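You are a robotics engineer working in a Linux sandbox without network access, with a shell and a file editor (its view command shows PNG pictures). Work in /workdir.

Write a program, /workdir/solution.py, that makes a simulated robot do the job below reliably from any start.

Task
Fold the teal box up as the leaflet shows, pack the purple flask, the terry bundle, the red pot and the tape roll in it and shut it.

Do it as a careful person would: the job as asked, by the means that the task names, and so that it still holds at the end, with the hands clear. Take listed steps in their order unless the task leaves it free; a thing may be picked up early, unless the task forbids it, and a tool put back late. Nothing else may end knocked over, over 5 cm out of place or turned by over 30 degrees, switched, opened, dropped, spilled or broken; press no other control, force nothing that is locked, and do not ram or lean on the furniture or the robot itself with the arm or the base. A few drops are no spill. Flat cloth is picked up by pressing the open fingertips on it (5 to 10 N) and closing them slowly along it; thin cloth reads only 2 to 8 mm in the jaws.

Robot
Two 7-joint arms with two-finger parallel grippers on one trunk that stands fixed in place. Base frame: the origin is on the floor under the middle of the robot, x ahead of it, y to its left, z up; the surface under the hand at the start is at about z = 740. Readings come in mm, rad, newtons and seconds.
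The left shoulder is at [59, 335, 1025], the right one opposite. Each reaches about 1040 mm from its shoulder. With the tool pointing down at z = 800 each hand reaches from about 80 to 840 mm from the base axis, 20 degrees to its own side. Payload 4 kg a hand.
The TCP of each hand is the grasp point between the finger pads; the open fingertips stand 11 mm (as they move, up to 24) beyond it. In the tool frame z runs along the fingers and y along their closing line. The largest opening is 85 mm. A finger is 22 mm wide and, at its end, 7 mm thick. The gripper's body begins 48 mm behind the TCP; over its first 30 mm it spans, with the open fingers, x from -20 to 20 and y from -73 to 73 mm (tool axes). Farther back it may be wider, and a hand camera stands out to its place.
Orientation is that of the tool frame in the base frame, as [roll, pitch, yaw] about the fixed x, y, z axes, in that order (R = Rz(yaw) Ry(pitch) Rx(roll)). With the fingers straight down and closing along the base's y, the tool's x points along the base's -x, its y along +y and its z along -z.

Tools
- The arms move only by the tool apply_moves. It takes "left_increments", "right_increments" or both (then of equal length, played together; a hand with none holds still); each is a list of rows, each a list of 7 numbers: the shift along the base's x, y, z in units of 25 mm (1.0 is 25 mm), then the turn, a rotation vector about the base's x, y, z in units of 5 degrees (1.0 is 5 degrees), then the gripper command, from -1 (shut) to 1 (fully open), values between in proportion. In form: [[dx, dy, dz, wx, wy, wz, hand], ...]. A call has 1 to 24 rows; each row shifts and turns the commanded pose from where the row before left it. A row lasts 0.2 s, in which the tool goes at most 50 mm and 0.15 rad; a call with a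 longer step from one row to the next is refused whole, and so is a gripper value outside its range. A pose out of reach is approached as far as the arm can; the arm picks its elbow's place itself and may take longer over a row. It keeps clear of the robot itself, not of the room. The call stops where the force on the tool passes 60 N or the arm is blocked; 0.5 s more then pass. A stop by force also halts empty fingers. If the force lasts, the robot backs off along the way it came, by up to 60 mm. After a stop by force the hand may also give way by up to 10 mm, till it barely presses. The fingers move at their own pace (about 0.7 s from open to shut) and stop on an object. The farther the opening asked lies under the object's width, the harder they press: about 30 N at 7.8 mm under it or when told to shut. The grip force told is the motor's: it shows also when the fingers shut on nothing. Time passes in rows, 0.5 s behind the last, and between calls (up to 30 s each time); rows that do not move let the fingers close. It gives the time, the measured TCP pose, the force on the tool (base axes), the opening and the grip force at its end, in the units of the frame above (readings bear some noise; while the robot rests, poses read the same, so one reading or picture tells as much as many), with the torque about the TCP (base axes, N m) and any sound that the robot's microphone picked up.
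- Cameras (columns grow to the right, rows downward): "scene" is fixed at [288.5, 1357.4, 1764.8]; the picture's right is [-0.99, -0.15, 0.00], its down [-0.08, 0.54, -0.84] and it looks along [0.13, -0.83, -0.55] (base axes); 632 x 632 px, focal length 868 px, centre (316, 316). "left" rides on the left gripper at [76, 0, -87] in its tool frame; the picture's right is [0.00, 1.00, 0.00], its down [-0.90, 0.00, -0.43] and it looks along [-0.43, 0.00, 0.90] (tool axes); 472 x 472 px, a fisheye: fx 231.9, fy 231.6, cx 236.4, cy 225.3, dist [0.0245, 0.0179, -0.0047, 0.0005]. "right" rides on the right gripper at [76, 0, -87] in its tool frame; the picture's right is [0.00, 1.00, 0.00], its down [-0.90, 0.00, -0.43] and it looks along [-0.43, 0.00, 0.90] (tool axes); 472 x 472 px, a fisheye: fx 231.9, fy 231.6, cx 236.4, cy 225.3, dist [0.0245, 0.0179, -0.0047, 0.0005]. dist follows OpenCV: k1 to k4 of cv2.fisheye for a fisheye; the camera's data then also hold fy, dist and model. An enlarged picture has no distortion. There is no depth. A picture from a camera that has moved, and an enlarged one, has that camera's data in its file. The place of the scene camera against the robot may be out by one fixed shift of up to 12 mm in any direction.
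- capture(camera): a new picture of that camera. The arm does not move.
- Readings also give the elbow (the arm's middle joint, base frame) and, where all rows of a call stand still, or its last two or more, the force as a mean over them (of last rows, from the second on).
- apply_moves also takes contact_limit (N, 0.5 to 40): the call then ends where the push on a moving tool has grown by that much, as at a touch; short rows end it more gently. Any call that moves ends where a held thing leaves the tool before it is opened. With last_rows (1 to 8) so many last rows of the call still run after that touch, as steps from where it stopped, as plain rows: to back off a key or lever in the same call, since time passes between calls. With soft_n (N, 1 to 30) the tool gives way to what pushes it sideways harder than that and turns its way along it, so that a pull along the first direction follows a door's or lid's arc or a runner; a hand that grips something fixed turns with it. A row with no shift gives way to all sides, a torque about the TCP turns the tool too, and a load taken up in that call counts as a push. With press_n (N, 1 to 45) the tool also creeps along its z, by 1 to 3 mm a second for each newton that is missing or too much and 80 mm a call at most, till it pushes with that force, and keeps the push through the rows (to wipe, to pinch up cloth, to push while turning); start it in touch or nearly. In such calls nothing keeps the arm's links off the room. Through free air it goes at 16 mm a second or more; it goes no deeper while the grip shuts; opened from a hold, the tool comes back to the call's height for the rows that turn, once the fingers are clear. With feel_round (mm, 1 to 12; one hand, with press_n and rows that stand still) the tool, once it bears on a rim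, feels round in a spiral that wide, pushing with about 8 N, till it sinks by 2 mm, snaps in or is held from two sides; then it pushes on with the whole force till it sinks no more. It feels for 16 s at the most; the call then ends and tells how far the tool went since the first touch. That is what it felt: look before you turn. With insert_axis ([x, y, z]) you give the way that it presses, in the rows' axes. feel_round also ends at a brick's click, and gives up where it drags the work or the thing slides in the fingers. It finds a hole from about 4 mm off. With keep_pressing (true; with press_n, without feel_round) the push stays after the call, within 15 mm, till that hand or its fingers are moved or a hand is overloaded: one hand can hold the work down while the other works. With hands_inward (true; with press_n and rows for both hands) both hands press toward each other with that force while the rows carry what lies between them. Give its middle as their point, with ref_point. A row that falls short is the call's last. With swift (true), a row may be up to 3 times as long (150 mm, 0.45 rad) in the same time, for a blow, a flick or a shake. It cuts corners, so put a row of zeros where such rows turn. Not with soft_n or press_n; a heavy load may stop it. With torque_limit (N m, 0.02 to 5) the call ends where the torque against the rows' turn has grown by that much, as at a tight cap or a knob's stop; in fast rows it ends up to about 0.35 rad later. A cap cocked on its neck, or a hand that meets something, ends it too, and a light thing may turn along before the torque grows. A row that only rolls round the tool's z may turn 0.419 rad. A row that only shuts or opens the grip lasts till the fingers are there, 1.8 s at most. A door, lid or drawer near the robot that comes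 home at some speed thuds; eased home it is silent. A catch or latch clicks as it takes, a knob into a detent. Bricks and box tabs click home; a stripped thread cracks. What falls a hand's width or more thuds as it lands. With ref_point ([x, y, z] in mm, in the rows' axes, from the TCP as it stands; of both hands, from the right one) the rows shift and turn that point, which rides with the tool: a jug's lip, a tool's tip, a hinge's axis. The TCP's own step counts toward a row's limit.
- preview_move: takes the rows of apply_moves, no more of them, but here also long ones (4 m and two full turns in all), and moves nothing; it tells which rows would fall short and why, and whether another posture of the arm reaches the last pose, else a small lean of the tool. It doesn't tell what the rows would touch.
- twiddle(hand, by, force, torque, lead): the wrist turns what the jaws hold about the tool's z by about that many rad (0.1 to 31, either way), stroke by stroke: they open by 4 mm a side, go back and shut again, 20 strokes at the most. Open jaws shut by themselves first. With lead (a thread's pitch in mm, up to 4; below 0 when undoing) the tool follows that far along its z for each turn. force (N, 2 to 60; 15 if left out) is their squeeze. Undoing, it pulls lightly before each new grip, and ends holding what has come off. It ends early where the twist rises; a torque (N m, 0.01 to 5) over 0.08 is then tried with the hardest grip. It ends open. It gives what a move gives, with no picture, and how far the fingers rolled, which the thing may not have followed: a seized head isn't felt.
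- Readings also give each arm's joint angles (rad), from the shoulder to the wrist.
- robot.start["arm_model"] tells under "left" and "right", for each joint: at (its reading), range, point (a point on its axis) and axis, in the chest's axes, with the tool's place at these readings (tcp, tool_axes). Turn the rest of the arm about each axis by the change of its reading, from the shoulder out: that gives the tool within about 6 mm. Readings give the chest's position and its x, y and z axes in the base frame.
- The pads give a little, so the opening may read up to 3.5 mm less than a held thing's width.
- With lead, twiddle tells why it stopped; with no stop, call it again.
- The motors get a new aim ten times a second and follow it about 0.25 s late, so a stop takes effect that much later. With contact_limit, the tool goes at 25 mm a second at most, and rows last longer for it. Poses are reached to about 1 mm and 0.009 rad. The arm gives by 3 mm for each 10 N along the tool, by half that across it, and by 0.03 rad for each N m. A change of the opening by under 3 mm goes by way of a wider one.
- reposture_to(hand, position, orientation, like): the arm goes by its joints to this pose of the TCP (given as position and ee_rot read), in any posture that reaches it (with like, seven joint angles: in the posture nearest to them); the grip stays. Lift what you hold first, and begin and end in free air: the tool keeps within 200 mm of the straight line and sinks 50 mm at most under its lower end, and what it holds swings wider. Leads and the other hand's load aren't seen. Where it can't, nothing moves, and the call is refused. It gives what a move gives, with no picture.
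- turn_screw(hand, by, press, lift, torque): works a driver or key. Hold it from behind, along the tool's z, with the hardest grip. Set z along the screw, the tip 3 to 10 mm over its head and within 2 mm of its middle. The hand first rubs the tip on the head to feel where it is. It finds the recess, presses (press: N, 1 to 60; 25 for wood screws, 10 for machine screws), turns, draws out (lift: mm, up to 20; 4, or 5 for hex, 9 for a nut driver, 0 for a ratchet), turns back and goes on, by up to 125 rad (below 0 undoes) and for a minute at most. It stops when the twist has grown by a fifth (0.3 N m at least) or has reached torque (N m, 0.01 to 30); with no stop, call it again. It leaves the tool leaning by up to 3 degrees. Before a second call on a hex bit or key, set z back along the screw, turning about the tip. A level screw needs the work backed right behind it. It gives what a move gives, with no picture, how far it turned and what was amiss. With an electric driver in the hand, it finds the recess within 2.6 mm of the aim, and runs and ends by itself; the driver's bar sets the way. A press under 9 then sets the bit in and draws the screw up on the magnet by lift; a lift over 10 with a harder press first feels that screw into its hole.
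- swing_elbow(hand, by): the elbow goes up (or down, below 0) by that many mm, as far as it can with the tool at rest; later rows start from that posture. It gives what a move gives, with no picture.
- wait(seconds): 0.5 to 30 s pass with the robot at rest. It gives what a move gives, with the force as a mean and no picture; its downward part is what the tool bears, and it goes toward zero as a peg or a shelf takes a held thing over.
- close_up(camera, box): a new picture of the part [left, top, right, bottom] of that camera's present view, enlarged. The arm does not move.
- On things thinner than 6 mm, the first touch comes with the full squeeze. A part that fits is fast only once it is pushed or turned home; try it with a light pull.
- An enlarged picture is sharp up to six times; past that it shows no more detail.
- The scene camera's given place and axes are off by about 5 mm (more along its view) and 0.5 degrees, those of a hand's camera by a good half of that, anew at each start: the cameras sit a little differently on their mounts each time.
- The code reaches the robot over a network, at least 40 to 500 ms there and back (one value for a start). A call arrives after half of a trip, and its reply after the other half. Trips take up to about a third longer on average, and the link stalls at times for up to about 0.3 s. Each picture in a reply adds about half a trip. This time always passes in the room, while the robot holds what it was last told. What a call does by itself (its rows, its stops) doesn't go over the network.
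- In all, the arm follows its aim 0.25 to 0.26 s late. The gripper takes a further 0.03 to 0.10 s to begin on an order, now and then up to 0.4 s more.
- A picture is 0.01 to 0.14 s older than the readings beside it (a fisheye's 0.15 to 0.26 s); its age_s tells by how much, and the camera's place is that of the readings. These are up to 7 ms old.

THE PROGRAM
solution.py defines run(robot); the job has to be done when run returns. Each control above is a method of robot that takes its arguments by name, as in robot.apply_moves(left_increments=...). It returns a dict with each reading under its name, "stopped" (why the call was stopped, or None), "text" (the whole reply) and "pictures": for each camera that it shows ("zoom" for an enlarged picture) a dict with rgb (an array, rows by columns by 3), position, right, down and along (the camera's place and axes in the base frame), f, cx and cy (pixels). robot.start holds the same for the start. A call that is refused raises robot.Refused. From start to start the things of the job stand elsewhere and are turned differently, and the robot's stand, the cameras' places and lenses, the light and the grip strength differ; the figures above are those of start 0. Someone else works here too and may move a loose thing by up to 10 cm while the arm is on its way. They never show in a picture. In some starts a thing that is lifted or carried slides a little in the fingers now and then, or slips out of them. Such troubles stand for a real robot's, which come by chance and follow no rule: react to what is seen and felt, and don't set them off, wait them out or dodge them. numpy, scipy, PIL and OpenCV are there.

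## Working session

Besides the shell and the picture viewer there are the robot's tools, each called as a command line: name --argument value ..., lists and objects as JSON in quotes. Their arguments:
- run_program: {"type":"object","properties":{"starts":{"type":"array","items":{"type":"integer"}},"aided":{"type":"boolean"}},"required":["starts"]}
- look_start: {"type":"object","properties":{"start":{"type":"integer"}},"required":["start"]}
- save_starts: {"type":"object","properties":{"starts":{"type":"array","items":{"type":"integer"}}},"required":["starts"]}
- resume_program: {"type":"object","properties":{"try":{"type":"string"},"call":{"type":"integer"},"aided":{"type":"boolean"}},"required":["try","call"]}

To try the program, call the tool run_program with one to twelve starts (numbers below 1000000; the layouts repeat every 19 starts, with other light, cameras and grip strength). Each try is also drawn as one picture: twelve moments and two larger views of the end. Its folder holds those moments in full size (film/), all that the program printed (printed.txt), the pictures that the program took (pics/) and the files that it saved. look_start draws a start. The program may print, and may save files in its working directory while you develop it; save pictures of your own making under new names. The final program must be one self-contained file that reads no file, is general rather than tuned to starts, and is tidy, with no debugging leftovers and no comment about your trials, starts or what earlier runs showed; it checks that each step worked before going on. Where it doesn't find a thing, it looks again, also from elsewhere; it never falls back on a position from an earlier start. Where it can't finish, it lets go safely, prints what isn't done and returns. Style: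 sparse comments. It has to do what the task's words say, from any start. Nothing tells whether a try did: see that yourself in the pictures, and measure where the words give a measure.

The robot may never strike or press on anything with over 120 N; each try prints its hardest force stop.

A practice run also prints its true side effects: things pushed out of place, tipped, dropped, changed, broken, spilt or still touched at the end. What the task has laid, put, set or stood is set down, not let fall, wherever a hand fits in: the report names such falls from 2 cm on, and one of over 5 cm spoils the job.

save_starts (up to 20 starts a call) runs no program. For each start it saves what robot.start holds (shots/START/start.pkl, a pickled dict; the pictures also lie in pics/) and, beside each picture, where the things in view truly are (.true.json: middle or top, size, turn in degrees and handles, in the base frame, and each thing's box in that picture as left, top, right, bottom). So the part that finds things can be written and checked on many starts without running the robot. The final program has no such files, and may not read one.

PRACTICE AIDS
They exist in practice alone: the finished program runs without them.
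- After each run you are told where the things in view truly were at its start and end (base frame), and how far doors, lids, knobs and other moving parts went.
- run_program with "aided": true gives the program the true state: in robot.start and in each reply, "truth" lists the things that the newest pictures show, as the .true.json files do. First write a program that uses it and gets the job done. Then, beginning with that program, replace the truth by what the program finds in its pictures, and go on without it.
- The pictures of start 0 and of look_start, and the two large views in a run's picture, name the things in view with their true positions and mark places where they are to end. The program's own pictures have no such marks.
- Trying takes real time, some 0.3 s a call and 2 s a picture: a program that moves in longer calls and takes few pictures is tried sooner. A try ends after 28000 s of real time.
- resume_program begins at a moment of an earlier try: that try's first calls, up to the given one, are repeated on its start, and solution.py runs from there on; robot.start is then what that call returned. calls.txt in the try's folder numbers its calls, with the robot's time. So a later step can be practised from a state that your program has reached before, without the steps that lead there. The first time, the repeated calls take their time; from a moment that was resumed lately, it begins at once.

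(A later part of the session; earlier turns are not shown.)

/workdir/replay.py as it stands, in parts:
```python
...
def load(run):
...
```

```bash
cd /workdir; sed -n 1,300p src/f_job.py
```

```text
# ---------------------------------------------------------------- the job

SLOTS = {'purple flask': (-34, 16, 90), 'terry bundle': (34, -39, 90), 'red pot': (-24, -56, 90), 'tape roll': (27, 40, 90)}
CARRY = 72.
FRONT_FLAT, FRONT_RAISED, FRONT_ROLLED, FRONT_LATCHED = (dict(front=front, top=top, inner=inner) for front, top, inner in (
    (4., 2., 0.), (48., 33., 17.), (51., 52., 60.), (90., 86., 94.)))
LID_SHAPES = [dict(back=back, lid=lid) for back in (30., 45., 60., 75.) for lid in (0., 15., 30., 45., 60.)] + [
    dict(back=88., lid=lid, flap=flap) for lid, flap in ((55., 60.), (65., 60.), (72., 45.), (75., 85.), (82., 85.), (91., 87.))]


def any_angle(name):
    return [{name: angle} for angle in np.arange(0., 121, 6)]


def front_edge(wall, roll, reach=48.):
    """(v, z) of a point on the inner wall, with the front wall and its roll at these angles."""
    return (89, 1.5) + 51.3 * ray(wall) + 6.7 * ray(wall + roll / 2) + reach * ray(wall + roll)


def astride(v, z, w, lean=0):
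    """The left hand astride the front wall, placed by the face of its inner finger."""
    return aside(pose(48, v, z, 0, (8, lean), w), -w / 2)


def lid_point(back, lid, reach=168., flap=0., beyond=0.):
    """(v, z) of a point on the lid, or `beyond` its end on the flap."""
    return ((89, 1.5) + 51 * ray(back) + reach * ray(back + lid) + beyond * ray(back + lid + flap)) * (-1, 1)


class Job:
    def __init__(self, robot):
        self.robot, self.arms = robot, Arms(robot)
        self.cameras = {hand: Camera(robot.start['pictures'][hand]) for hand in HANDS}
        self.place, self.room, self.carrying = None, None, False
        self.folds, self.things, self.holding = {}, {}, {}

    # -- looking

    def look(self, *hands):
        self.arms.wait(.5)
        for hand in HANDS:
            if self.arms.where(hand)[2] > 60 and np.linalg.norm(self.arms.force(hand)) < 2.5:
                self.arms.resync(hand)
        return [View(self.cameras[hand], self.robot.capture(camera=hand)['pictures'][hand]) for hand in hands]

    def fit(self, views, place, shapes):
        shape = max(shapes, key=lambda shape: sum(view.agreement(panel_frames(place, {**self.folds, **shape})) for view in views))
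        folds = {**self.folds, **shape}
        place, folds, spread, count = fit_box(views, place, folds, [name for name in (*CREASES, 'back', 'lid') if name in folds])
        frames = panel_frames(place, folds)
        inside = np.concatenate([view.votes[view.paint(view.faces(frames)[1], .5) > 0] for view in views])
        if count < 30 or (spread > (1.2, 1.2, .6)).any() or (inside < -.9).sum() > .04 * (inside > .9).sum():
            return False
        self.place = place
        self.folds.update({name: folds[name] for name in shape})
        return True

    def locate(self, *hands, shapes=({},)):
        """Find the box afresh, and which of these sets of folds it shows."""
        views = self.look(*hands)
        if not self.fit(views, self.place, shapes):
            views += self.look(*(hand for hand in HANDS if hand not in hands))
            if not any(self.fit(views, search_box(views, self.folds, self.place, span), shapes)
                       for span in ((20, 20, 8), (100, 100, 30))):
                raise Trouble('the box is not in plain view')
        return views

    def confirm(self, hand, shapes=({},)):
        """Look at the box while the other hand holds it."""
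        before = self.place
        view = self.locate(hand, shapes=shapes)[0]
        if (abs(self.place - before) > (9, 9, 4)).any():
            raise Trouble('the box has moved')
        return view

    def note_things(self, views):
        for name in THINGS:
            spot = find_thing(views, name)
            if spot is not None:
                self.things[name] = spot

    def survey(self, attempt):
        x = 410 + 30 * attempt
        self.arms.move(ORIGIN, left=pose(x, 230, 250, -180), right=pose(x, -160 - 30 * attempt, 260, 180))
        views = self.look(*HANDS)
        self.place = search_box(views, {}, (500, -140, -10), (130, 160, 40))
        x, y = np.clip(self.place[:2], (380, -300), (500, 50))
        self.arms.move(ORIGIN, left=pose(x - 20, y + 200, 190, 0), right=pose(x - 20, y - 170, 190, 0))
        views += self.look(*HANDS)
        errors = [camera.error for camera in self.cameras.values()]
        self.place, _, _, count = fit_box(views, self.place, {}, errors=errors)
        edge, leaflet = find_table_edge(views, self.place[0] - 60), find_leaflet(views, self.place[0] + 60)
        if count < 300 or edge is None or leaflet is None:
            raise Trouble("the blank, the table's edge or the leaflet is not in plain view")
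        self.room = Room(edge, leaflet, self.arms.shoulder)
        self.note_things(views)

    # -- small moves

    def move(self, **options):
        return self.arms.move(self.place, **options)

    def bearable(self, hand, push):
        """The push, cut down to what the arm's give allows."""
        return push * min(1, 26 / np.linalg.norm(self.arms.give(hand) @ spin(Z, self.place[2]) @ push))

    def hold(self, hand, spot, bias=(0, 0), force=36.):
        """Press the card to the table with shut fingers."""
        if self.holding.get(hand) is spot:
            return
        self.move(**{hand: [raised(spot, 110), raised(spot, spot[2] + 5)]})
        self.holding[hand] = spot
        self.move(**{hand: [spot, np.r_[spot[:7], self.bearable(hand, force * np.r_[bias, -1])]]}, step=5, still=2)
        if self.arms.force(hand)[2] < 10:
            raise Trouble('the holding fingers do not press on the card')

    def release(self, hand, w):
        here = self.arms.where(hand)
        here[6] = w
        self.arms.move(ORIGIN, still=2, **{hand: here})

    def withdraw(self, *hands, z=130):
        """Take the hands straight up."""
        here = {hand: self.arms.where(hand) for hand in hands}
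        pressing = [hand for hand in hands if self.holding.pop(hand, None) is not None]
        if pressing:
            self.arms.move(ORIGIN, step=14, **{hand: [here[hand], raised(here[hand], here[hand][2] + 14)] for hand in pressing})
        low = {hand: raised(p, z) for hand, p in here.items() if p[2] < z - 25}
        if low:
            self.arms.move(ORIGIN, **low)

    def stand_by(self, **rolls):
        """Take the named hands to their own ends of the box, and roll them there."""
        x, y, yaw = self.place
        spots = {'left': (min(x, 470), max(y + 230, 40), 160),
                 'right': (np.clip(x, 440, 520), *((y - 400, 240) if self.folds.get('back') else (y - 290, 170)))}
        ways = {}
        self.withdraw(*rolls)
        for hand, az in rolls.items():
            old = self.arms.aim[hand][3]
            ways[hand] = [pose(*spots[hand], old), pose(*spots[hand], old if az is None else az + yaw)]
        self.arms.move(ORIGIN, **ways)

    def slide_flat(self, places):
        """Slide the blank under a finger at each of its ends; it lags them a little."""
        ways = {}
        for hand, point in (('left', (0, 175, 0)), ('right', (40, -292, 0))):
            track = carry(places, point)[:, 0, :2]
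            home = self.arms.shoulder[hand][:2] - track
            distance = np.linalg.norm(home, axis=1).max()
            lean = home[len(home) // 2] / distance * np.clip((distance - 620) / 5, 0, 35)
            az = np.clip(self.arms.aim[hand][3], *((-180, 90) if hand == 'left' else (-90, 180)))
            pull = (track[-1] - track[-2]) / (np.linalg.norm(track[-1] - track[-2]) + .1)
            ways[hand] = [pose(*point, 4, az, lean, push=(*(3.5 * pull * (i > 0)), -10)) for i, point in enumerate(track)]
        for z in (130, 10):
            self.arms.move(ORIGIN, **{hand: raised(way[0], z) for hand, way in ways.items()})
        self.holding = {hand: way[0] for hand, way in ways.items()}
        self.arms.move(ORIGIN, step=10, still=1, **{hand: way[:1] * 2 + way for hand, way in ways.items()})
        self.withdraw(*HANDS)

    def slide_tray(self, places):
        """Slide the box through these places by its front wall."""
        grip = pose(0, 86, 30, -180)
        self.stand_by(left=grip[3], right=None)
        self.pinch_front(grip)
        self.arms.move(ORIGIN, step=12, still=1, left=[pose(*carry(place[None], grip[:3])[0, 0, :2], grip[2], grip[3] + place[2])
                                                       for place in places])
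        self.release('left', 32)

    def drag(self, goal):
        self.withdraw(*HANDS)
        if self.folds.get('front', 0) > 80:
            self.slide_tray(np.linspace(self.place, goal, 9))
        else:
            self.slide_flat(np.linspace(self.place, goal + .17 * (goal - self.place), 9))
        self.place = goal
        self.stand_by(left=None)
        self.note_things(self.locate('right', 'left'))

    def make_room(self, step):
        """Slide the box to where the hands can do this step, and put aside what lies in the way."""
        for _ in range(6):
            here = self.place[None]
            gaps = {name: crowding(step, here, name, spot)[0] for name, spot in self.things.items()}
            free = min(gaps.values(), default=9) > 3
            if free and -26 < self.place[2] < 19 and self.room.margin(step, here, self.folds)[0] >= 0:
                return
            goal = self.room.best_place(step, self.place, self.folds, self.things)
            way = np.linspace(self.place, goal, 6)
            for name, spot in list(self.things.items()):
                gap = crowding(step, way, name, spot)
                if gap[-1] < 8 or gap.min() < min(gaps[name], 0) - 4:
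                    self.put_aside(name)
            if (abs(goal - self.place) > (5, 8, 2)).any():
                self.drag(goal)
            elif free:
                return
        raise Trouble('there is no room to work in')

    # -- folding

    def lift_edge(self, hand, crease, grip, top=32):
        """Press on the cut edge and take it up by friction, till the crease keeps a bend."""
        finger, width = crease.finger, crease.width
        self.move(**{hand: [finger(width + 6, 70), finger(width + 6, 4)]})
        for force in (grip, grip + 2.5, grip - 1.5):
            self.move(**{hand: [finger(width + 6, 0, 0, -3), finger(width, 0, 1, -3), finger(width, 0, force, -4)]}, step=3, still=2)
            force += np.clip(force - self.arms.force(hand, self.place)[:2] @ crease.out, -5, 5)
            way = []
            for angle in range(0, top + 1, 4):
                c, s = ray(angle)
                bend = min(angle / 15, 1) * 220 / width
                way.append(finger(width * c + 1.5 * s, 1.5 + width * s - 1.5 * c, force * c + bend * s, bend * c - force * s))
            self.move(**{hand: way}, step=4, still=2)
            lifted = np.linalg.norm(self.arms.force(hand)) > 2.5
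            self.move(**{hand: [finger(width * .9, width * .45), finger(width + 6, width * .35), finger(width + 6, 1.5)]}, step=8)
            if lifted:
                return
        raise Trouble('the fingers slid off the edge')

    def push_over(self, crease, overfold):
        finger, width = crease.finger, crease.width

        def behind(angle):
            c, s = ray(angle)
            if angle <= 90:
                return finger(width * c + 1.5 * s, max(width * s - 7.5, 1), np.interp(angle, (10, 35, 70), (13, 9, 5)))
            return finger((width - 9) * c + 1.5 * s, 1.5 + (width - 9) * s - 1.5 * c, 220 / width * s, 220 / width * c)

        self.move(right=[finger(width, 1), behind(10)], step=5)
        self.move(right=[behind(angle) for angle in np.linspace(15, overfold, 27)], still=2)
        self.arms.wait(crease.dwell)
        self.move(right=[behind(angle) for angle in np.linspace(overfold, 95, 7)] + [finger(26, width - 9), finger(26, 120)])

    def fold(self, name, attempt):
        crease = CREASES[name]
        if attempt:
            self.inspect(name)
            if self.folds[name] >= crease.least:
                return
        self.make_room(name)
        self.stand_by(left=crease.holder[3], right=crease.az)
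        self.move(left=raised(crease.holder, 130), right=crease.finger(crease.width, 130))
        self.hold('left', crease.holder, .25 * crease.out)
        self.confirm('right')
        if self.folds.get(name, 0) < 9:
            self.lift_edge('right', crease, min(16, .65 * self.arms.force('left')[2]) + 2 * attempt)
        else:
            self.move(right=[crease.finger(crease.width + 6, z) for z in (70, 1.5)])
        self.push_over(crease, crease.overfold + 3 * attempt)
        self.inspect(name)
        if self.folds[name] < crease.least:
            raise Trouble(f'it stands at only {self.folds[name]:.0f} degrees')

    def inspect(self, name):
        crease = CREASES[name]
        self.stand_by(left=None)
        self.move(right=crease.finger(-120, 130))
        self.note_things(self.locate('right', 'left', shapes=any_angle(name)))

    def fold_ear(self, hand, su, sv):
        """Sweep the ear in with the opening fingers, then pinch it back against its side."""
        def inner(u, v, z, w):
            return pose(su * (u + w / 2), sv * v, z, 90 * sv, (0, 8 * sv), w)

        self.move(**{hand: [inner(125, 141, 100, 10), inner(125, 141, 11, 10)]})
        self.move(**{hand: [inner(*p) for p in ((99, 141, 11, 20), (76, 136, 11, 30), (76, 136, 11, 30), (60, 120, 11, 46),
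                                                (50, 102, 11, 54), (44, 90, 11, 54), (44, 75, 16, 54), (48, 62, 21, 50))]}, step=7)
        self.move(**{hand: [inner(86.5 - w, 62, 25, w) for w in (36, 30, 24, 18, 13)]}, still=3)
        self.move(**{hand: [inner(62, 62, 25, 25), inner(52, 62, 25, 35)]
                     + [inner(44, v, z, 52) for v, z in ((62, 25), (80, 25), (105, 25), (105, 100))]}, step=12)

    def fold_ears(self, sv, attempt):
        hand, other, spot = ('left', 'right', BACK_HOLD) if sv > 0 else ('right', 'left', FRONT_HOLD)
        self.make_room('front ears' if sv > 0 else 'back ears')
        self.stand_by(**{hand: 90 * sv, other: spot[3]})
        self.hold(other, spot, force=25)
        for su in (-1, 1):
            for tried in range(3):
                self.move(**{hand: pose(45 * su, 125 * sv, 120, 90 * sv, (0, 8 * sv), 30)})
                self.folds['ear', su, sv] = ear_angle(self.confirm(hand), self.place, self.folds, su, sv)
                if self.folds['ear', su, sv] > 76:
                    break
                if tried == 2:
                    raise Trouble('an ear does not stay folded')
                self.fold_ear(hand, su, sv)
                self.folds['ear', su, sv] = 88.

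    def raise_front(self):
        def face(v, z):
            return pose(0, v + 11, z, 90)

        self.lift_edge('left', FRONT, 10, 40)
        self.move(left=[face(188, 1.5)] + [face(*(front_edge(a, min(a, 20)) - (np.interp(a, (20, 60), (6, 1)), 13)))
                                           for a in range(8, 69, 4)] + [face(105, 85)], step=7, still=1)
        arc = [(75, 20), (85, 20)] + [(90, roll) for roll in range(22, 105, 8)]
        self.move(left=[face(*(front_edge(a, roll, 38) + 2 * ray(a + roll - 90) - (3, 0))) for a, roll in arc]
                  + [face(50, 48)], step=8, still=12)
        self.move(left=[face(*p) for p in ((55, 70), (75, 82), (100, 85), (135, 80), (160, 80), (160, 130))], step=12)
```

```bash
cd /workdir; sed -n 300,600p src/f_job.py; cat src/g_run.py
```

```text
    def roll_front(self):
        if self.folds['inner'] < 40:
            self.move(left=[astride(165, 130, 40, 12), astride(165, 70, 40, 12)])
            way = [astride(*p, 12) for p in ((130, 72, 50), (100, 76, 60), (70, 76, 66), (56, 66, 70), (52, 54, 70))]
        else:
            self.move(left=[astride(85, 130, 70, 25), astride(85, 66, 70, 25)])
            way = [astride(58, 66, 64, 25), astride(50, 60, 50, 25), astride(50, 52, 50, 16)]
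        self.folds.update(FRONT_ROLLED)
        self.move(left=way, step=8)
        self.move(left=[astride(*p) for p in ((50, 42, 60, 8), (51, 31, 52, 4), (54, 23, 42, 2), (60, 16, 32))], step=5)

    def squeeze_front(self):
        """Rising as they shut, the fingers draw the tabs up off the floor and bring them over their slots."""
        for _ in range(3):
            self.move(left=[astride(64, 13, 27), astride(68, 13, 23)], still=1)
            self.move(left=[astride(72, 15, 19), astride(76, 18, 15)] + [astride(86, z, 0) for z in range(20, 31, 2)], still=1)
            if self.arms.opening('left') < 12:
                self.move(left=self.arms.where('left', self.place), still=1)
                return
        raise Trouble('the inner wall is stuck')

    def press_tabs(self, force):
        """Press on the wall's top and ease the grip, so that the tabs drop into their slots."""
        spot, aside_wall = pose(-55, 84, 57, -90, (-12, 0)), pose(-55, 5, 110, -90, (-12, -10))
        self.withdraw('right', z=100)
        self.move(right=[aside_wall, raised(spot, 100)])
        self.hold('right', spot, force=force)
        for w in (5, 9, 14):
            if not self.arms.clicks:
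                self.release('left', w)
        self.withdraw('right', z=110)
        self.move(right=aside_wall)

    def fold_front(self, attempt):
        shapes = (FRONT_FLAT, FRONT_RAISED, FRONT_ROLLED)
        if not self.arms.clicks:
            if not attempt:
                self.make_room('front wall')
            self.stand_by(left=90, right=MIDDLE_HOLD[3])
            self.hold('right', MIDDLE_HOLD)
            self.move(left=pose(0, 160, 130, 90))
            self.confirm('left', shapes)
            if self.folds['front'] < 20:
                self.raise_front()
                self.confirm('left', shapes)
            if self.folds['front'] < 20:
                raise Trouble('it did not come up')
            self.roll_front()
            for force in (32, 38, 44):
                self.hold('right', MIDDLE_HOLD)
                self.squeeze_front()
                if not self.arms.clicks:
                    self.press_tabs(force)
                if self.arms.clicks:
                    break
            self.release('left', 40)
        self.stand_by(left=None, right=None)
        self.note_things(self.locate('left', 'right', shapes=(FRONT_ROLLED, FRONT_LATCHED)))
        if self.folds['front'] < 80:
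            self.arms.clicks = 0
            raise Trouble('the tabs did not stay in their slots')

    def pinch_front(self, grip):
        back = -tool_axes(grip)[:, 2]
        clear = np.r_[grip[:3] + 70 * back, grip[3:6], 32, 0, 0, 0]
        self.move(left=[raised(clear, 140), clear, np.r_[grip[:6], 32, 0, 0, 0]])
        self.move(left=grip, still=3)
        if not 6 < self.arms.opening('left') < 14:
            raise Trouble('the front wall is not between the fingers')

    def raise_lid(self, attempt):
        def on_flap(back, flap, w, beyond=20):
            return pose(0, *lid_point(back, 0, 168, flap, beyond), 180, (0, back + flap - 90), w)

        if not attempt:
            self.make_room('lid')
        self.stand_by(left=-180, right=180)
        self.pinch_front(pose(0, 86, 30, -180))
        back, flap = self.folds.get('back', 0), self.folds['flap']
        self.move(right=on_flap(back, flap, 36, 130))
        self.confirm('right')
        self.move(right=on_flap(back, flap, 36))
        self.move(right=on_flap(back, flap, 0), still=2)
        if self.arms.opening('right') < 1.5:
            raise Trouble('the flap is not between the fingers')
        self.move(right=[on_flap(a, np.interp(a, (35, 90), (flap, 20)), 0) for a in np.linspace(back, 90, 19)], still=20)
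        self.move(right=[on_flap(a, np.interp(a, (55, 90), (50, 20)), 0) for a in range(85, 54, -5)])
        self.move(right=[on_flap(55, 50, 40)] * 3 + [on_flap(55, 50, 40, 90)])
        self.release('left', 32)
        self.folds.update(back=32., lid=0., flap=50.)
        self.stand_by(left=None, right=None)
        self.note_things(self.locate('left', 'right', shapes=any_angle('back')))
        if self.folds['back'] < 18:
            raise Trouble('it sank back')

    # -- packing

    def floor_at(self, spot):
        return 3. * (abs(from_base(self.place, (*spot[:2], 0))[:2]) < 84).all()

    def best_grip(self, name, spot):
        """The left hand's pose on a thing, in the thing's frame, with most room round it."""
        length, width = THINGS[name][:2]
        others = [discs(other, place) for other, place in self.things.items() if other != name]
        frames = panel_frames(self.place, self.folds)
        card = np.vstack([panel[3] @ frames[n][0].T + frames[n][1] for n, panel in PANELS.items()])
        card = card[card[:, 2] > TABLE + 12]
        options = []
        for az in np.arange(-360, 361, 180 if length > width else 20) - np.round(spot[2] / 180) * 180:
            if not ROLL_RANGE[0] <= az + spot[2] <= ROLL_RANGE[1]:
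                continue
            for tilt, cant, slack in product((0, -10, 10, -20, 20), (0, -8, 8), (24, 12)):
                z = self.floor_at(spot) + 4 + .19 * abs(tilt) + .5 * abs(cant)
                grip = pose(0, 0, z, az, tilt * ray(az) + cant * ray(az + 90), width + slack)
                points = to_base(spot, hand_points(grip))
                gaps = [np.linalg.norm(points[:8, None, :2] - centres, axis=2).min() - radius for centres, radius in others]
                gaps += [np.linalg.norm(points[:12, None] - card, axis=2).min(initial=99) - 8]
                margin = self.room.pose_margin('left', np.array([spot]), grip)[0]
                awkward = .25 * abs(tilt) + .8 * abs(cant) + .01 * abs(az + spot[2] + 150) - .4 * slack
                options.append((3 * min(margin, 5) + min(gaps + [12]) - awkward, grip))
        return max(options, key=lambda option: option[0])[1]

    def spot_thing(self, name):
        """Look for a thing from where the left hand is, then from several places over the table."""
        x, y = self.things.get(name, (480, 200))[:2]
        for station in (None, (min(x, 620), y, 190, -180), (*self.place[:2], 200, -180), (450, 230, 260, -180),
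                        (520, 200, 230, -90), (430, 400, 260, -180), (430, -100, 280, -180)):
            if station:
                self.withdraw('left')
                self.arms.move(ORIGIN, left=pose(*station))
            views = self.look('left')
            self.note_things(views)
            spot = find_thing(views, name)
            if spot is not None:
                return find_thing(views, name, self.floor_at(spot), spot) if self.floor_at(spot) else spot
        raise Trouble(f'the {name} is nowhere to be seen')

    def bear(self, name, spot, way, **options):
        touched = self.arms.move(spot, left=way, **options)
        if self.arms.opening('left') < self.arms.aim['left'][6] + 2.5:
            self.carrying = False
            del self.things[name]
            raise Trouble(f'the {name} has slipped out of the fingers')
        return touched

    def pick(self, name):
        """Lift a thing with the left hand; returns the hand's pose on it, in the thing's frame."""
        length, width, height, _ = THINGS[name]
        self.withdraw('left')
        spot = self.things[name] if name in self.things else self.spot_thing(name)
        for _ in range(4):
            grip = self.best_grip(name, spot)
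            self.arms.move(spot, left=[raised(grip, 120), raised(grip, 75)])
            old, spot = spot, self.spot_thing(name)
            symmetry = 1e-3 if length == width else 180 if name == 'terry bundle' else 360
            spot[2] += np.round((old[2] - spot[2]) / symmetry) * symmetry
            if np.hypot(*(spot - old)[:2]) < 15 and abs(spot[2] - old[2]) < 20 and self.arms.where('left')[2] < 90:
                break
        else:
            raise Trouble(f'the {name} keeps moving')
        self.arms.move(spot, left=raised(grip, 58 if self.floor_at(spot) else height + 12))
        if self.arms.move(spot, left=grip, touch=6):
            raise Trouble(f'the fingers met something beside the {name}')
        grip[6] = width - 16
        self.arms.move(spot, left=grip, still=3)
        if self.arms.opening('left') < grip[6] + 2.5:
            raise Trouble(f'the {name} is not between the fingers')
        self.carrying = True
        self.bear(name, spot, raised(grip, grip[2] + CARRY), step=16)
        return grip

    def set_down(self, name, grip, spot):
        z = 4 + .19 * np.hypot(*grip[4:6]) + self.floor_at(spot)
        self.bear(name, spot, raised(grip, grip[2] + CARRY), step=20)
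        self.bear(name, spot, raised(grip, z + 52), step=16)
        self.bear(name, spot, raised(grip, z - 8), touch=4)
        self.let_go()
        self.things[name] = np.array(spot, float)

    def let_go(self):
        self.release('left', self.arms.opening('left') + 9)
        self.carrying = False
        self.arms.move(ORIGIN, left=raised(self.arms.where('left'), 110), step=16)

    def put_aside(self, name):
        self.stand_by(right=None)
        grip = self.pick(name)
        spots = np.stack(np.meshgrid(np.arange(self.room.edge + 90, 640, 15), np.arange(200., 341, 14)), -1).reshape(-1, 2)
        gaps = [np.linalg.norm(spots - place[:2], axis=1) for other, place in self.things.items() if other != name]
        merit = np.min(gaps + [np.full(len(spots), 125.)], axis=0) - .05 * np.linalg.norm(spots - (450, 270), axis=1)
        self.set_down(name, grip, (*spots[merit.argmax()], self.arms.where('left')[3] - grip[3]))

    def look_inside(self):
        """The packed things that do not lie in their places."""
        self.withdraw('left')
        self.move(left=pose(0, 30, 150, np.clip(self.arms.where('left', self.place)[3], -180, 90), w=70))
        views = self.locate('left')
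        self.note_things(views)
        astray = []
        for name, slot in SLOTS.items():
            spot = to_base(self.place, (*slot[:2], 0))
            found = find_thing(views, name, 3, spot)
            if found is None or np.hypot(*(found - spot)[:2]) > 11:
                astray.append(name)
        return astray

    def pack(self, name, attempt):
        self.stand_by(right=None)
        if attempt and name not in self.look_inside():
            return
        grip = self.pick(name)
        u, v, yaw = SLOTS[name]
        if name == 'purple flask':
            az = (yaw + grip[3] + 180) % 360 - 180
        else:
            az = 90 if grip[4:6] @ ray(grip[3]) * v < 0 else -90
        self.set_down(name, grip, (*to_base(self.place, (u, v, 0))[:2], self.place[2] + az - grip[3]))
        if name in self.look_inside():
            raise Trouble(f'the {name} is not in its place')

    # -- shutting

    def shut(self, attempt):
        def behind(back, lid, reach, lean, w, force=0.):
            inward = ray(back + lid + 90) * (-1, 1)
            return aside(pose(0, *(lid_point(back, lid, reach) - 1.5 * inward), 180, (0, -lean), w,
                              (0, *(force * inward))), -w / 2 - 5)

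        def face(v, z, lean=0):
            return pose(0, v + 11, z, -90, (0, lean))

        self.stand_by(left=-180, right=180)
        if self.inspect_lid():
            return
        grip = pose(-50, 86, 38, -180, (-43, 0))
        self.pinch_front(grip)
        self.move(right=[pose(0, -350, 240, 180, (0, -45)), behind(30, 0, 150, 55, 0)])
        self.move(right=[behind(a, np.interp(a, (50, 90), (0, 10)), 150, np.interp(a, (30, 90), (55, 40)), 0) for a in range(35, 91, 5)])
        self.move(right=[behind(90, a, np.interp(a, (10, 40), (150, 70)), 45, np.interp(a, (10, 40), (0, 78)), 2) for a in range(15, 46, 5)]
                  + [behind(90, 45, 70, 48, 78, 3), behind(90, 52, 70, 44, 78, 3)], still=1)
        self.move(left=[pose(-50, 86, 38, -180, (-43, 0), 26)] * 2 + [pose(-81, 86, 71, -180, (-43, 0), 26),
                  pose(-81, 156, 81, -180, (-43, 0)), pose(-40, 170, 90, -90, (0, 15)), pose(0, 160, 72, -90, (0, 10))])
        self.move(right=[behind(90, a, 70, np.interp(a, (45, 72), (48, 33)), 78, 3) for a in (55, 60, 65, 70, 72)], still=1)
        self.move(left=[face(115, 64), face(90, 60), face(75, 59)], step=6, still=1)
        self.move(right=[behind(90, a, 70, 31, 78, 7) for a in (75, 78, 81)], left=[face(76, 58), face(78, 58), face(80, 58)], still=2)
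        self.move(left=[face(100, 62), face(100, 110), face(40, 110, 10), face(40, 85, 10)])
        self.move(left=face(45, 52, 10), right=behind(90, 88, 70, 29, 78, 3), step=4, still=2)
        here = self.arms.where('right', self.place)
        self.move(right=[here + np.r_[0, v, z, [0] * 7] for v, z in ((-10, 15), (-50, 100))])
        self.move(left=[face(45, 70, 10), face(100, 150, 10)], step=8)
        self.folds.update(LID_SHAPES[-1])
        self.stand_by(right=None)
        if not self.inspect_lid():
            raise Trouble('it has sprung open')

    def inspect_lid(self):
        """Tells whether the lid is shut."""
        self.move(left=[pose(-40, 200, 170, -180), pose(-70, 110, 170, -180)])
        self.locate('left', 'right', shapes=LID_SHAPES)
        return self.folds['back'] + self.folds['lid'] > 174

    def steps(self):
        yield 'look round', self.survey, ()
        for su, which in ((-1, 'near'), (1, 'far')):
            yield f'fold the {which} side', self.fold, (('side', su),)
        yield 'fold the back ears', self.fold_ears, (-1,)
        yield 'fold the front ears', self.fold_ears, (1,)
        yield 'fold the front wall', self.fold_front, ()
        for su, which in ((-1, 'near'), (1, 'far')):
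            yield f'fold the {which} wing', self.fold, (('wing', su),)
        yield 'fold the flap', self.fold, ('flap',)
        yield 'raise the back wall', self.raise_lid, ()
        for name in SLOTS:
            yield f'pack the {name}', self.pack, (name,)
        yield 'shut the lid', self.shut, ()

    def back_off(self):
        """Set down what is carried, let go of the card and take the hands up."""
        if self.carrying:
            self.arms.move(ORIGIN, left=raised(self.arms.where('left'), 0), touch=4)
            self.let_go()
        for hand in HANDS:
            if self.arms.opening(hand) > 1.5 and hand not in self.holding:
                self.release(hand, min(self.arms.opening(hand) + 14, 85))
        self.withdraw(*HANDS)


def persevere(job, title, step, args):
    for attempt in range(5):
        try:
            step(*args, attempt)
            return True
        except Trouble as trouble:
            print(f'Trouble with "{title}": {trouble}')
        for _ in range(2):
            try:
                job.back_off()
                break
            except Trouble as trouble:
                print(f'Trouble in backing off: {trouble}')
    return False


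def run(robot):
    job = Job(robot)
    steps = list(job.steps())
    for done, step in enumerate(steps):
        if not persevere(job, *step):
            print('Not done:', ', '.join(title for title, _, _ in steps[done:]))
            return
    print('The box is folded, packed and shut.')
```

```bash
cd /workdir; cat dev/tail.py mk.py lg.py last.sh replay.py mont.py; ls runs; nproc; free -g
```

```text
# ---- dev harness
import sys, pickle, time, base64, traceback, zlib
class Proxy:
    def __init__(s, r): s.r = r; s.start = r.start; s.Refused = r.Refused; s.n = N0; s.T = {}; s.log = []; s.new = {}; s.t = 0
    def __getattr__(s, k):
        f = getattr(s.r, k)
        def g(**kw):
            r = f(**kw); s.n += 1; s.t = r.get('t', s.t)
            T = {t['name'].replace('teal box ', ''): t for t in r.get('truth', []) or []}
            if k == 'capture': s.T.update(T); s.new.update(T)
            s.log.append(dict(n=s.n, call=k, truth=T if k == 'capture' else None, r={a: b for a, b in r.items() if a not in ('pictures', 'truth')}, cam=kw.get('camera')))
            if r.get('heard'): print('   heard', r['heard'], 'call', s.n)
            return r
        return g
def fmt(v, d=1): return '[' + ' '.join(f'{x:.{d}f}' for x in v) + ']'
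SHORT = {'left side': ('side', 1), 'right side': ('side', -1), 'left lid wing': ('wing', 1), 'right lid wing': ('wing', -1), 'lid flap': 'flap', 'back wall': 'back', 'lid': 'lid', 'front wall': 'front', 'wall top': 'top', 'inner wall': 'inner',
         'left front ear': ('ear', 1, 1), 'right front ear': ('ear', -1, 1), 'left back ear': ('ear', 1, -1), 'right back ear': ('ear', -1, -1)}
def nm(k): return k if isinstance(k, str) else k[0][0] + ''.join('+' if x > 0 else '-' for x in k[1:])
def true_place(T):
    PIV = {'left side': (84, 0), 'right side': (-84, 0), 'front wall': (0, 89), 'back wall': (0, -89)}
    t = T.get('teal box')
    if not t: return None
    A = [(0, 0)] + [p for n, p in PIV.items() if n in T]; B = [t['centre'][:2]] + [T[n]['pivot'][:2] for n in PIV if n in T]
    A = np.array(A, float); B = np.array(B, float); a = (A - A.mean(0)) @ [1, 1j]; c = (B - B.mean(0)) @ [1, 1j]
    th = np.degrees(np.angle((c * a.conj()).sum() + 8000 * np.exp(1j * np.radians(t['yaw'] % 360 - 180))))
    return np.r_[B.mean(0) - spin(Z, th)[:2, :2] @ A.mean(0), th]
class Dev(Job):
    seen = {}
    def look(s, *hands):
        s.robot.new = {} if len(hands) and not getattr(s, 'inloc', 0) == 2 else s.robot.new
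        if getattr(s, 'inloc', 0): s.inloc = 2
        v = super().look(*hands)
        for l in s.robot.log[-len(hands):] if hands else []: l['state'] = dict(place=s.place, folds=dict(s.folds), step=getattr(s, 'title', ''))
        return v
    def report(s, tag=''):
        T = s.robot.new; p = true_place(T); o = ''
        for n, t in sorted(T.items()):
            if 'now' in t and abs(t['now'] - s.seen.get(n, 0)) > 1.8: s.seen[n] = t['now']; o += f" {nm(SHORT[n])}={t['now']:.0f}"
        if p is not None:
            e = s.place - p
            if np.abs(e[:2]).max() > 1.4 or abs(e[2]) > .7 or T['teal box']['tilt'] > 1: o += f" ERR{fmt(e)} tilt{T['teal box']['tilt']}"
        if o or tag: print(f'   @{s.robot.n}{tag}{o}')
    def locate(s, *hands, **kw):
        s.inloc = 1
        try: v = super().locate(*hands, **kw)
        finally: s.inloc = 0
        s.report(''.join(f' est {nm(k)}={s.folds[k]:.0f}' for k in kw.get('shapes', [{}])[0] if k not in ('top', 'inner'))); return v
    def peek(s, tag, *hands):
        s.look(*hands); s.report(' ' + tag + ' ' + ' '.join(f'{h[0]}{fmt(s.arms.where(h, s.place)[:3])}F{fmt(s.arms.force(h, s.place))}w{s.arms.opening(h)}' for h in hands))
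    def move(s, **kw):
        r = super().move(**kw)
        if TRACE and any(k in getattr(s, 'title', '') for k in TSTEP.split(',')):
            s.robot.new = {}
            for c in TRACE.split(','): s.robot.capture(camera=c)
            s.report(' L%d ' % sys._getframe(1).f_lineno + ' '.join(f'{h[0]}{fmt(s.arms.where(h, s.place)[:3])}F{fmt(s.arms.force(h, s.place), 0)}w{s.arms.opening(h)}' for h in HANDS if h in kw))
        return r
    def drag(s, goal):
        p = s.place.copy(); super().drag(goal); print('   drag', fmt(goal - p, 0), 'got', fmt(s.place - p, 0), 'at', fmt(s.place, 0))
    def lift_edge(s, h, c, grip, *a):
        n = len(s.robot.log); F = s.arms.force('left' if h == 'right' else 'right')[2]
        try: super().lift_edge(h, c, grip, *a)
        finally:
          if len(s.robot.log) > n + 5: print(f'   hold {F:.0f} grip {grip:.0f}', *(fmt(np.array(l['r'][h + '_ft_force']) @ spin(Z, s.place[2]), 0) for l in [l for l in s.robot.log[n:] if l['call'] == 'apply_moves'][1:-1]))
    def look_inside(s):
        r = super().look_inside(); T = s.robot.new; p = true_place(T)
        if p is not None: print('   in', *(n[:5] + fmt(from_base(p, T[n]['centre']), 0) for n in SLOTS if n in T and abs(from_base(p, T[n]['centre'])[:2]).max() < 85), 'astray', len(r))
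        return r
    def put_aside(s, name): print('   aside', name); super().put_aside(name)
    def state(s):
        a = s.arms
        return dict(cameras={h: c.__dict__ for h, c in s.cameras.items()}, place=s.place, room=s.room and s.room.__dict__, folds=s.folds, things=s.things, holding=s.holding, aim=a.aim, model=a.model, shoulder=a.shoulder, clicks=a.clicks, seen=s.seen,
                    more={k: v for k, v in s.__dict__.items() if k not in ('robot', 'arms', 'cameras', 'room', 'holding')})
    def mark(s, title):
        MARKS[title] = (s.robot.n, pickle.dumps(s.state()))
        pickle.dump(dict(log=s.robot.log, marks=MARKS), open('log.pkl', 'wb'))
MARKS = {}
def restore(robot):
    d = pickle.loads(zlib.decompress(base64.b64decode(STATE))); j = Dev.__new__(Dev); j.robot = robot; a = j.arms = Arms.__new__(Arms)
    a.robot = robot; a.now = robot.r.start if 'left_position' in robot.r.start else robot.wait(seconds=.5)
    a.aim, a.model, a.shoulder, a.clicks = d['aim'], d['model'], d['shoulder'], d['clicks']; j.cameras = {}
    for h, c in d['cameras'].items(): j.cameras[h] = Camera.__new__(Camera); j.cameras[h].__dict__ = c
    j.room = Room(**d['room']); j.place, j.folds, j.things, j.seen = d['place'], d['folds'], d['things'], d['seen']
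    j.carrying = False; j.__dict__.update(d.get('more', {}))
    j.holding = {h: next((q for q in (BACK_HOLD, FRONT_HOLD) if (q == p).all()), p) for h, p in d['holding'].items()}
    return j
def run(robot):
    robot = Proxy(robot); job = restore(robot) if STATE else Dev(robot); on = not STATE
    try:
        if 'experiment' in globals(): return experiment(job)
        for title, step, args in job.steps():
            on = on or title == FIRST
            if not on: continue
            job.mark(title); job.title = title
            if title == LAST: return
            print(f'{title.replace("fold the ", "")} @{robot.n}', end='')
            for attempt in range(TRIES):
                try: step(*args, attempt); break
                except Trouble as e:
                    print('  TROUBLE', str(e)[:150], '@', robot.n, traceback.extract_tb(e.__traceback__)[1].name, [f.lineno for f in traceback.extract_tb(e.__traceback__)[1:4]]); job.back_off()
            else: return
            if title == 'look round': job.robot.new = job.robot.T; job.report(f' {fmt(job.place)} edge {job.room.edge} leaf {fmt(job.room.leaflet[0], 0)} {job.room.leaflet[1]} {job.room.leaflet[2]:.0f} things {len(job.things)} ' + ' '.join(fmt(c.error) for c in job.cameras.values()))
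    except Exception: traceback.print_exc()
    finally: job.mark('end'); print('end', robot.n, robot.t)
"""mk.py [from=RUN:title] [last=title] [tries=n] [exp=file]"""
import sys,glob,pickle,base64,zlib,py_compile
o=dict(a.split('=',1) for a in sys.argv[1:]); src=''.join(open(f).read() for f in sorted(glob.glob('/workdir/src/[a-f]_*.py')))
state='';first='';n=0
if 'from' in o:
    run,key=o['from'].split(':'); d=glob.glob(f'/workdir/runs/{run}*')[0]; M=pickle.load(open(d+'/log.pkl','rb'))['marks']
    first=[k for k in M if key in k][0]; n,st=M[first]; state=base64.b64encode(zlib.compress(st)).decode(); print('resume',d.split('/')[-1],n,first)
src+=f"N0={n}; STATE={state!r}; FIRST={o.get('first',first)!r}; LAST={o.get('last','')!r}; TRIES={o.get('tries',2)}; TRACE={o.get('trace','')!r}; TSTEP={o.get('tstep','')!r}\n"+open('/workdir/dev/tail.py').read()
if 'exp' in o: src+=open(o['exp']).read()
open('/workdir/solution.py','w').write(src); py_compile.compile('/workdir/solution.py',doraise=True)
import pickle,sys,glob,numpy as np
d=glob.glob(f'runs/{sys.argv[1]}*')[0]; L=pickle.load(open(d+'/log.pkl','rb'))['log']
f=lambda v:'['+' '.join(f'{x:.1f}' for x in v)+']'
for l in L:
    if int(sys.argv[2])<=l['n']<=int(sys.argv[3]):
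        r=l['r']
        if l['call']=='capture': print(l['n'],'capture',l['cam']); continue
        print(l['n'],r['t'],*[f"{h[0]}{f(np.array(r[h+'_position'])-[0,0,740])} F{f(r[h+'_ft_force'])} w{r[h+'_opening']} g{r[h+'_grasp_force']}" for h in ('left','right')],r['stopped'] or '',*[k+str(r[k]) for k in r if 'reach' in k or 'heard' in k])
#!/bin/bash
d=$(ls -d /workdir/runs/* | tail -1); echo $d; cut -c1-${1:-260} $d/printed.txt
import pickle,json,glob,os,sys,time
exec(''.join(open(f).read() for f in sorted(glob.glob('/workdir/src/[a-f]_*.py'))))
def load(run):
    d=glob.glob(f'/workdir/runs/{run}*')[0]; P=pickle.load(open(d+'/log.pkl','rb')); st=pickle.loads(P['marks']['end'][1]); cams={}
    for h,c in st['cameras'].items(): cams[h]=Camera.__new__(Camera); cams[h].__dict__=c
    caps=[l for l in P['log'] if l['call']=='capture']; fs=[f for f in sorted(glob.glob(d+'/pics/*.png')) if not os.path.basename(f).startswith('000')]
    fs=fs[-len(caps):]
    for l,f in zip(caps,fs):
        assert l['cam'] in f,(l['cam'],f)
        def view(f=f,l=l):
            p={k:(np.array(v) if isinstance(v,list) else v) for k,v in json.load(open(f[:-4]+'.json')).items()}; p['rgb']=cv2.imread(f)[...,::-1].copy(); return View(cams[l['cam']],p)
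        l['view']=view; l['file']=f
    return caps
def overlay(v,frames,k=2):
    im=cv2.resize(v.picture['rgb'][...,::-1].copy(),None,fx=k,fy=k,interpolation=cv2.INTER_CUBIC)
    for o in v.faces(frames)[1]: cv2.polylines(im,[np.int32(((o+.5)*k-.5)*16)],True,(0,255,255),1,cv2.LINE_AA,4)
    for f in v.edges(frames,3):
        for p in f[2]: cv2.circle(im,tuple(np.int32(((p+.5)*k-.5)*16)),24,(0,0,255),-1,cv2.LINE_AA,4)
    return im
import sys,glob,cv2,numpy as np,os
d=sorted(glob.glob('/workdir/runs/*'))[-1]
a=sys.argv[1:]
W=int(a[0]); n=int(a[1]); fs=[]
for x in a[2:]:
    if x.startswith('@'): d=glob.glob(f'/workdir/runs/{x[1:]}*')[0]; continue
    fs+=sorted(glob.glob(x if x.startswith('/') else d+'/'+x))
ims=[]
for f in fs:
    im=cv2.imread(f); im=cv2.resize(im,(W,W),interpolation=cv2.INTER_AREA)
    cv2.putText(im,os.path.basename(f)[:-4],(3,14),0,.5,(0,255,255),1); ims.append(im)
while len(ims)%n: ims.append(ims[0]*0)
cv2.imwrite('/workdir/pics/m.png',np.vstack([np.hstack(ims[i:i+n]) for i in range(0,len(ims),n)]))
002_start8
003_start18
004_start18
005_start18
006_start18
007_start18
008_start18
009_start18
010_start2
011_start2
012_start2
013_start2
014_start2
015_start2
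016_start2
017_start2
018_start2
019_start2
020_start2
021_start2
022_start2
023_start2
024_start2
025_start2
026_start2
027_start2
028_start2
029_start3
029_start5
030_start3
031_start3
032_start3
033_start8
034_start8
035_start8
036_start8
037_start8
038_start0
038_start5
2
               total        used        free      shared  buff/cache   available
Mem:               3           0           3           0           0           3
Swap:              0           0           0
```

```bash
cd /workdir; cut -c1-260 runs/038_start0/printed.txt; echo; cut -c1-260 runs/038_start5/printed.txt; python3 lg.py 038_start5 337 350
```

```text
look round @0   @9 [413.6 -185.1 4.3] edge 298.0 leaf [683 -159] -15.0 246 things 4 [0.8 1.1 -1.0 0.0 -0.2 0.1] [-0.2 -1.8 2.2 -0.1 -0.1 0.1]
near side @9   @32 est s-=85 s-=84
far side @32   @55 est s+=86 e+-=-12 e++=-12 s+=86
back ears @55   drag [16 7 -0] got [13 3 -1] at [426 -181 4]
   @77 e--=88
   @87 e+-=87 s+=84
front ears @87   @96 ERR[-0.2 1.8 0.1] tilt0
   @103 e-+=87 s-=82
   @106 ERR[-1.0 1.5 0.1] tilt0
   @113 e++=88 ERR[0.5 1.8 0.2] tilt0
front wall @113   @121 est front=4 ERR[-0.3 3.5 0.1] tilt0
   hold 37 grip 10 [-2 5 0] [0 1 1] [-0 -0 0] [-0 10 5] [-1 -1 0] [0 0 -1] [-1 5 3] [1 2 -2]
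  TROUBLE the fingers slid off the edge @ 131 fold_front [954, 903, 1257]
   @139 est front=4 front=9 ERR[0.0 -1.5 0.1] tilt0
   hold 38 grip 10 [2 6 1] [-1 2 -1] [0 -0 0] [0 9 3] [-1 1 -1] [-1 1 0] [0 3 1] [-0 2 0]
  TROUBLE the fingers slid off the edge @ 149 fold_front [954, 903, 1257]
   @157 est front=4 front=17 ERR[1.7 -8.1 0.3] tilt0
   hold 37 grip 10 [1 17 6] [-0 2 -1] [0 -0 -0] [-2 19 7] [-1 1 -0] [0 -0 -0] [-2 17 7] [-0 2 -0]
  TROUBLE the fingers slid off the edge @ 167 fold_front [954, 903, 1257]
end 169 415.9

look round @0   @9 [433.0 -178.2 -12.5] edge 247.0 leaf [586 -223] -1.5 212 things 4 [0.7 1.1 -2.1 -0.2 -0.2 0.0] [0.2 -0.8 3.0 -0.2 -0.2 0.3]
near side @9   drag [-11 -34 17] got [-7 -31 15] at [426 -210 2]
   @41 est s-=86 e--=-10 e-+=-10 s-=86
far side @41   drag [-41 -54 6] got [-33 -52 5] at [394 -261 6]
   @73 est s+=86 e+-=-11 e++=-11 s+=86
back ears @73   @86 e--=87 s-=84
   @96 e+-=87 s+=84
front ears @96   @112 e-+=88
   @122 e++=90
front wall @122   @130 est front=4 ERR[-0.1 3.2 0.2] tilt0
   hold 34 grip 10 [0 6 3] [1 -1 1] [-0 -1 -0] [0 8 2] [0 3 0]
   @144 est front=48 front=47 inner=8 s+=87 s-=86 top=43
   heard click, click call 157
   @166 est front=90 front=89 inner=92 top=87
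near wing @166   drag [-11 30 1] got [-13 29 1] at [378 -230 8]
   @184 s+=89 s-=89
   hold 19 grip 12 [-13 -1 3] [0 1 0] [0 0 0] [-11 -1 2] [0 1 -1] [0 -1 0] [-5 1 0] [-5 -0 -2]
   @206 est w-=93 w-=93
far wing @206   @229 est w+=96 w+=95
flap @229   @253 est flap=74 flap=74
raise the back wall @253   @260 inner=95 ERR[-0.7 1.8 0.1] tilt0
   @272 est back=31 flap=50 top=84
pack the purple flask @272   in purpl[-33 22 16] astray 3
pack the terry bundle @288   in purpl[-33 22 16] terry[34 -40 17] astray 2
pack the red pot @305   in purpl[-33 22 16] terry[35 -40 17] red p[-25 -55 15] astray 1
pack the tape roll @321   in purpl[-37 21 16] terry[34 -40 17] red p[-25 -55 15] tape [26 42 12] astray 0
shut the lid @337   @342 est back=31 est lid=0
  TROUBLE right hand out of reach, approached as far as the arm can @ 345 shut [1147, 1247, 711]
   @352 est back=31 est lid=0
  TROUBLE right hand out of reach, approached as far as the arm can @ 355 shut [1147, 1247, 711]
   @362 est back=31 est lid=-0
  TROUBLE right hand out of reach, approached as far as the arm can @ 365 shut [1147, 1247, 711]
end 367 770.6
337 capture left
338 727.3 l[380.5 40.2 184.5] F[0.4 -0.3 0.3] w0.1 g34.9 r[440.3 -631.3 264.7] F[0.1 0.9 -0.3] w0.1 g31.8 
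339 729.6 l[296.6 -131.2 195.2] F[0.1 -0.5 -0.4] w0.1 g34.8 r[440.4 -631.4 264.7] F[-0.5 0.1 -1.2] w0.1 g31.9 
340 730.8 l[296.4 -131.3 195.7] F[0.9 0.5 -0.4] w0.1 g34.8 r[440.4 -631.4 264.6] F[0.9 -0.4 0.2] w0.1 g31.1 
341 capture left
342 capture right
343 734.3 l[305.2 -155.9 53.2] F[-0.6 0.8 -0.3] w32.0 g0.0 r[440.4 -631.4 264.7] F[0.8 0.6 -0.1] w0.1 g31.1 
344 736.1 l[304.6 -157.0 53.7] F[0.0 0.4 0.2] w9.6 g43.6 r[440.3 -631.4 264.7] F[-0.7 -0.1 -0.3] w0.1 g31.4 
345 737.4 l[304.5 -157.1 53.7] F[-0.5 -0.5 -0.3] w9.6 g43.8 r[437.3 -620.6 262.3] F[0.6 0.8 0.2] w0.1 g31.7  right hand out of reach, approached as far as the arm canrow 3 (row 3: joint 6, 7 at its end (1 is at the shoulder); short by 4.0 mm and 0.122 rad)
346 738.6 l[305.4 -157.8 51.4] F[0.8 0.6 -0.5] w23.3 g0.1 r[437.2 -620.8 262.7] F[0.1 -0.5 -0.4] w0.1 g32.0 
347 740.1 l[306.3 -158.8 146.0] F[0.8 -0.1 -1.1] w23.3 g0.1 r[437.2 -620.7 262.6] F[0.3 0.1 0.6] w0.1 g31.7 
348 742.5 l[381.4 38.4 183.7] F[-0.2 0.6 0.5] w0.2 g35.3 r[439.5 -632.3 264.5] F[0.5 0.8 -0.3] w0.1 g31.6 
349 744.8 l[296.3 -135.1 193.3] F[-0.5 0.4 -1.0] w0.2 g35.1 r[439.5 -632.3 264.5] F[0.1 -0.3 0.1] w0.1 g31.6 
350 746.0 l[296.5 -135.4 194.0] F[0.7 -0.3 0.3] w0.2 g35.4 r[439.4 -632.5 264.4] F[0.3 0.2 -0.4] w0.1 g32.1 
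```

```bash
cd /workdir; ls runs/038_start0 runs/038_start0/film; cat t5.py; python3 - <<'E'
import pickle
L=pickle.load(open('runs/038_start5/log.pkl','rb'))['log']
for l in L:
    if l['n']==345: print(l['r']['text'])
E
```

```text
runs/038_start0:
calls.txt
film
film.png
log.pkl
pics
printed.txt
solution.py

runs/038_start0/film:
00_0s.png
01_24s.png
02_61s.png
03_80s.png
04_97s.png
05_124s.png
06_161s.png
07_197s.png
08_239s.png
09_288s.png
10_360s.png
11_416s.png
from t_flat import *
exec(''.join(open('src/'+f).read() for f in ('c_room.py','d_arms.py','e_plan.py')))
for s in range(19):
    S=pickle.load(open(f'shots/{s}/start.pkl','rb')); T=truth(s); b=T['teal box']
    V=[View(Camera(S['pictures'][h]),S['pictures'][h]) for h in HANDS]; t0=time.time()
    q=np.r_[b['centre'][:2],b['yaw']%360-180]
    room=Room(find_table_edge(V,q[0]) or 200,find_leaflet(V,q[0]+60),{'left':np.array([59,335,1025]),'right':np.array([59,-335,1025])})
    things={n:find_thing(V,n) for n in THINGS}; folds={}; o=f'{s} {q.astype(int)} e{room.edge:.0f}'
    for step in BEFORE_LATCH+AFTER_LATCH:
        m=room.margin(step,q[None],folds)[0]; c=min([crowding(step,q[None],n,p)[0] for n,p in things.items()]+[99])
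        if m<0 or c<3 or not -26<q[2]<19:
            q=room.best_place(step,q,folds,things); mv=[n for n,p in things.items() if crowding(step,q[None],n,p)[0]<10]
            for n in mv: del things[n]
            o+=f' | {step}->{q.astype(int)} m{room.margin(step,q[None],folds)[0]:.0f} {[n[:3] for n in mv] or ""}'
        if step in CREASES: folds[step]=88; o+=f' ({room.stretch("left",q[None],CREASES[step].holder)[0]:.0f})'
        if 'ears' in step: folds.update({('ear',su,1 if 'front' in step else -1):90 for su in (-1,1)})
        if step=='front wall': folds.update(front=90,top=85,inner=95)
    print(o.replace("'",""))
t: 737.4
left_position: [304.5, -157.1, 793.7]
left_ee_rot: [3.14, 0.747, -3.009]
left_ft_force: [-0.5, -0.5, -0.3]
left_torque: [-0.08, 0.01, 0.05]
left_opening: 9.6
left_grasp_force: 43.8
left_joint angles: [1.419, 0.932, -0.133, 1.602, 1.072, 1.03, 0.724]
left_elbow: [115.2, -3.2, 1276.8]
right_position: [437.3, -620.6, 1002.3]
right_ee_rot: [2.918, 0.0, -3.011]
right_ft_force: [0.6, 0.8, 0.2]
right_torque: [-0.01, -0.01, 0.04]
right_opening: 0.1
right_grasp_force: 31.7
right_joint angles: [-1.251, 1.279, -1.997, 1.241, 1.155, 2.053, 3.061]
right_elbow: [174.5, -717.2, 1151.3]
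right hand out of reach, approached as far as the arm can: row 3 (row 3: joint 6, 7 at its end (1 is at the shoulder); short by 4.0 mm and 0.122 rad)
right joints allow a turn about the tool's z of: [6.283, 0.0]
chest position: [-0.1, 0.1, 1024.8]
chest axes: [[1.0, 0.0, 0.0], [0.0, 1.0, 0.0], [0.0, 0.0, 1.0]]
```

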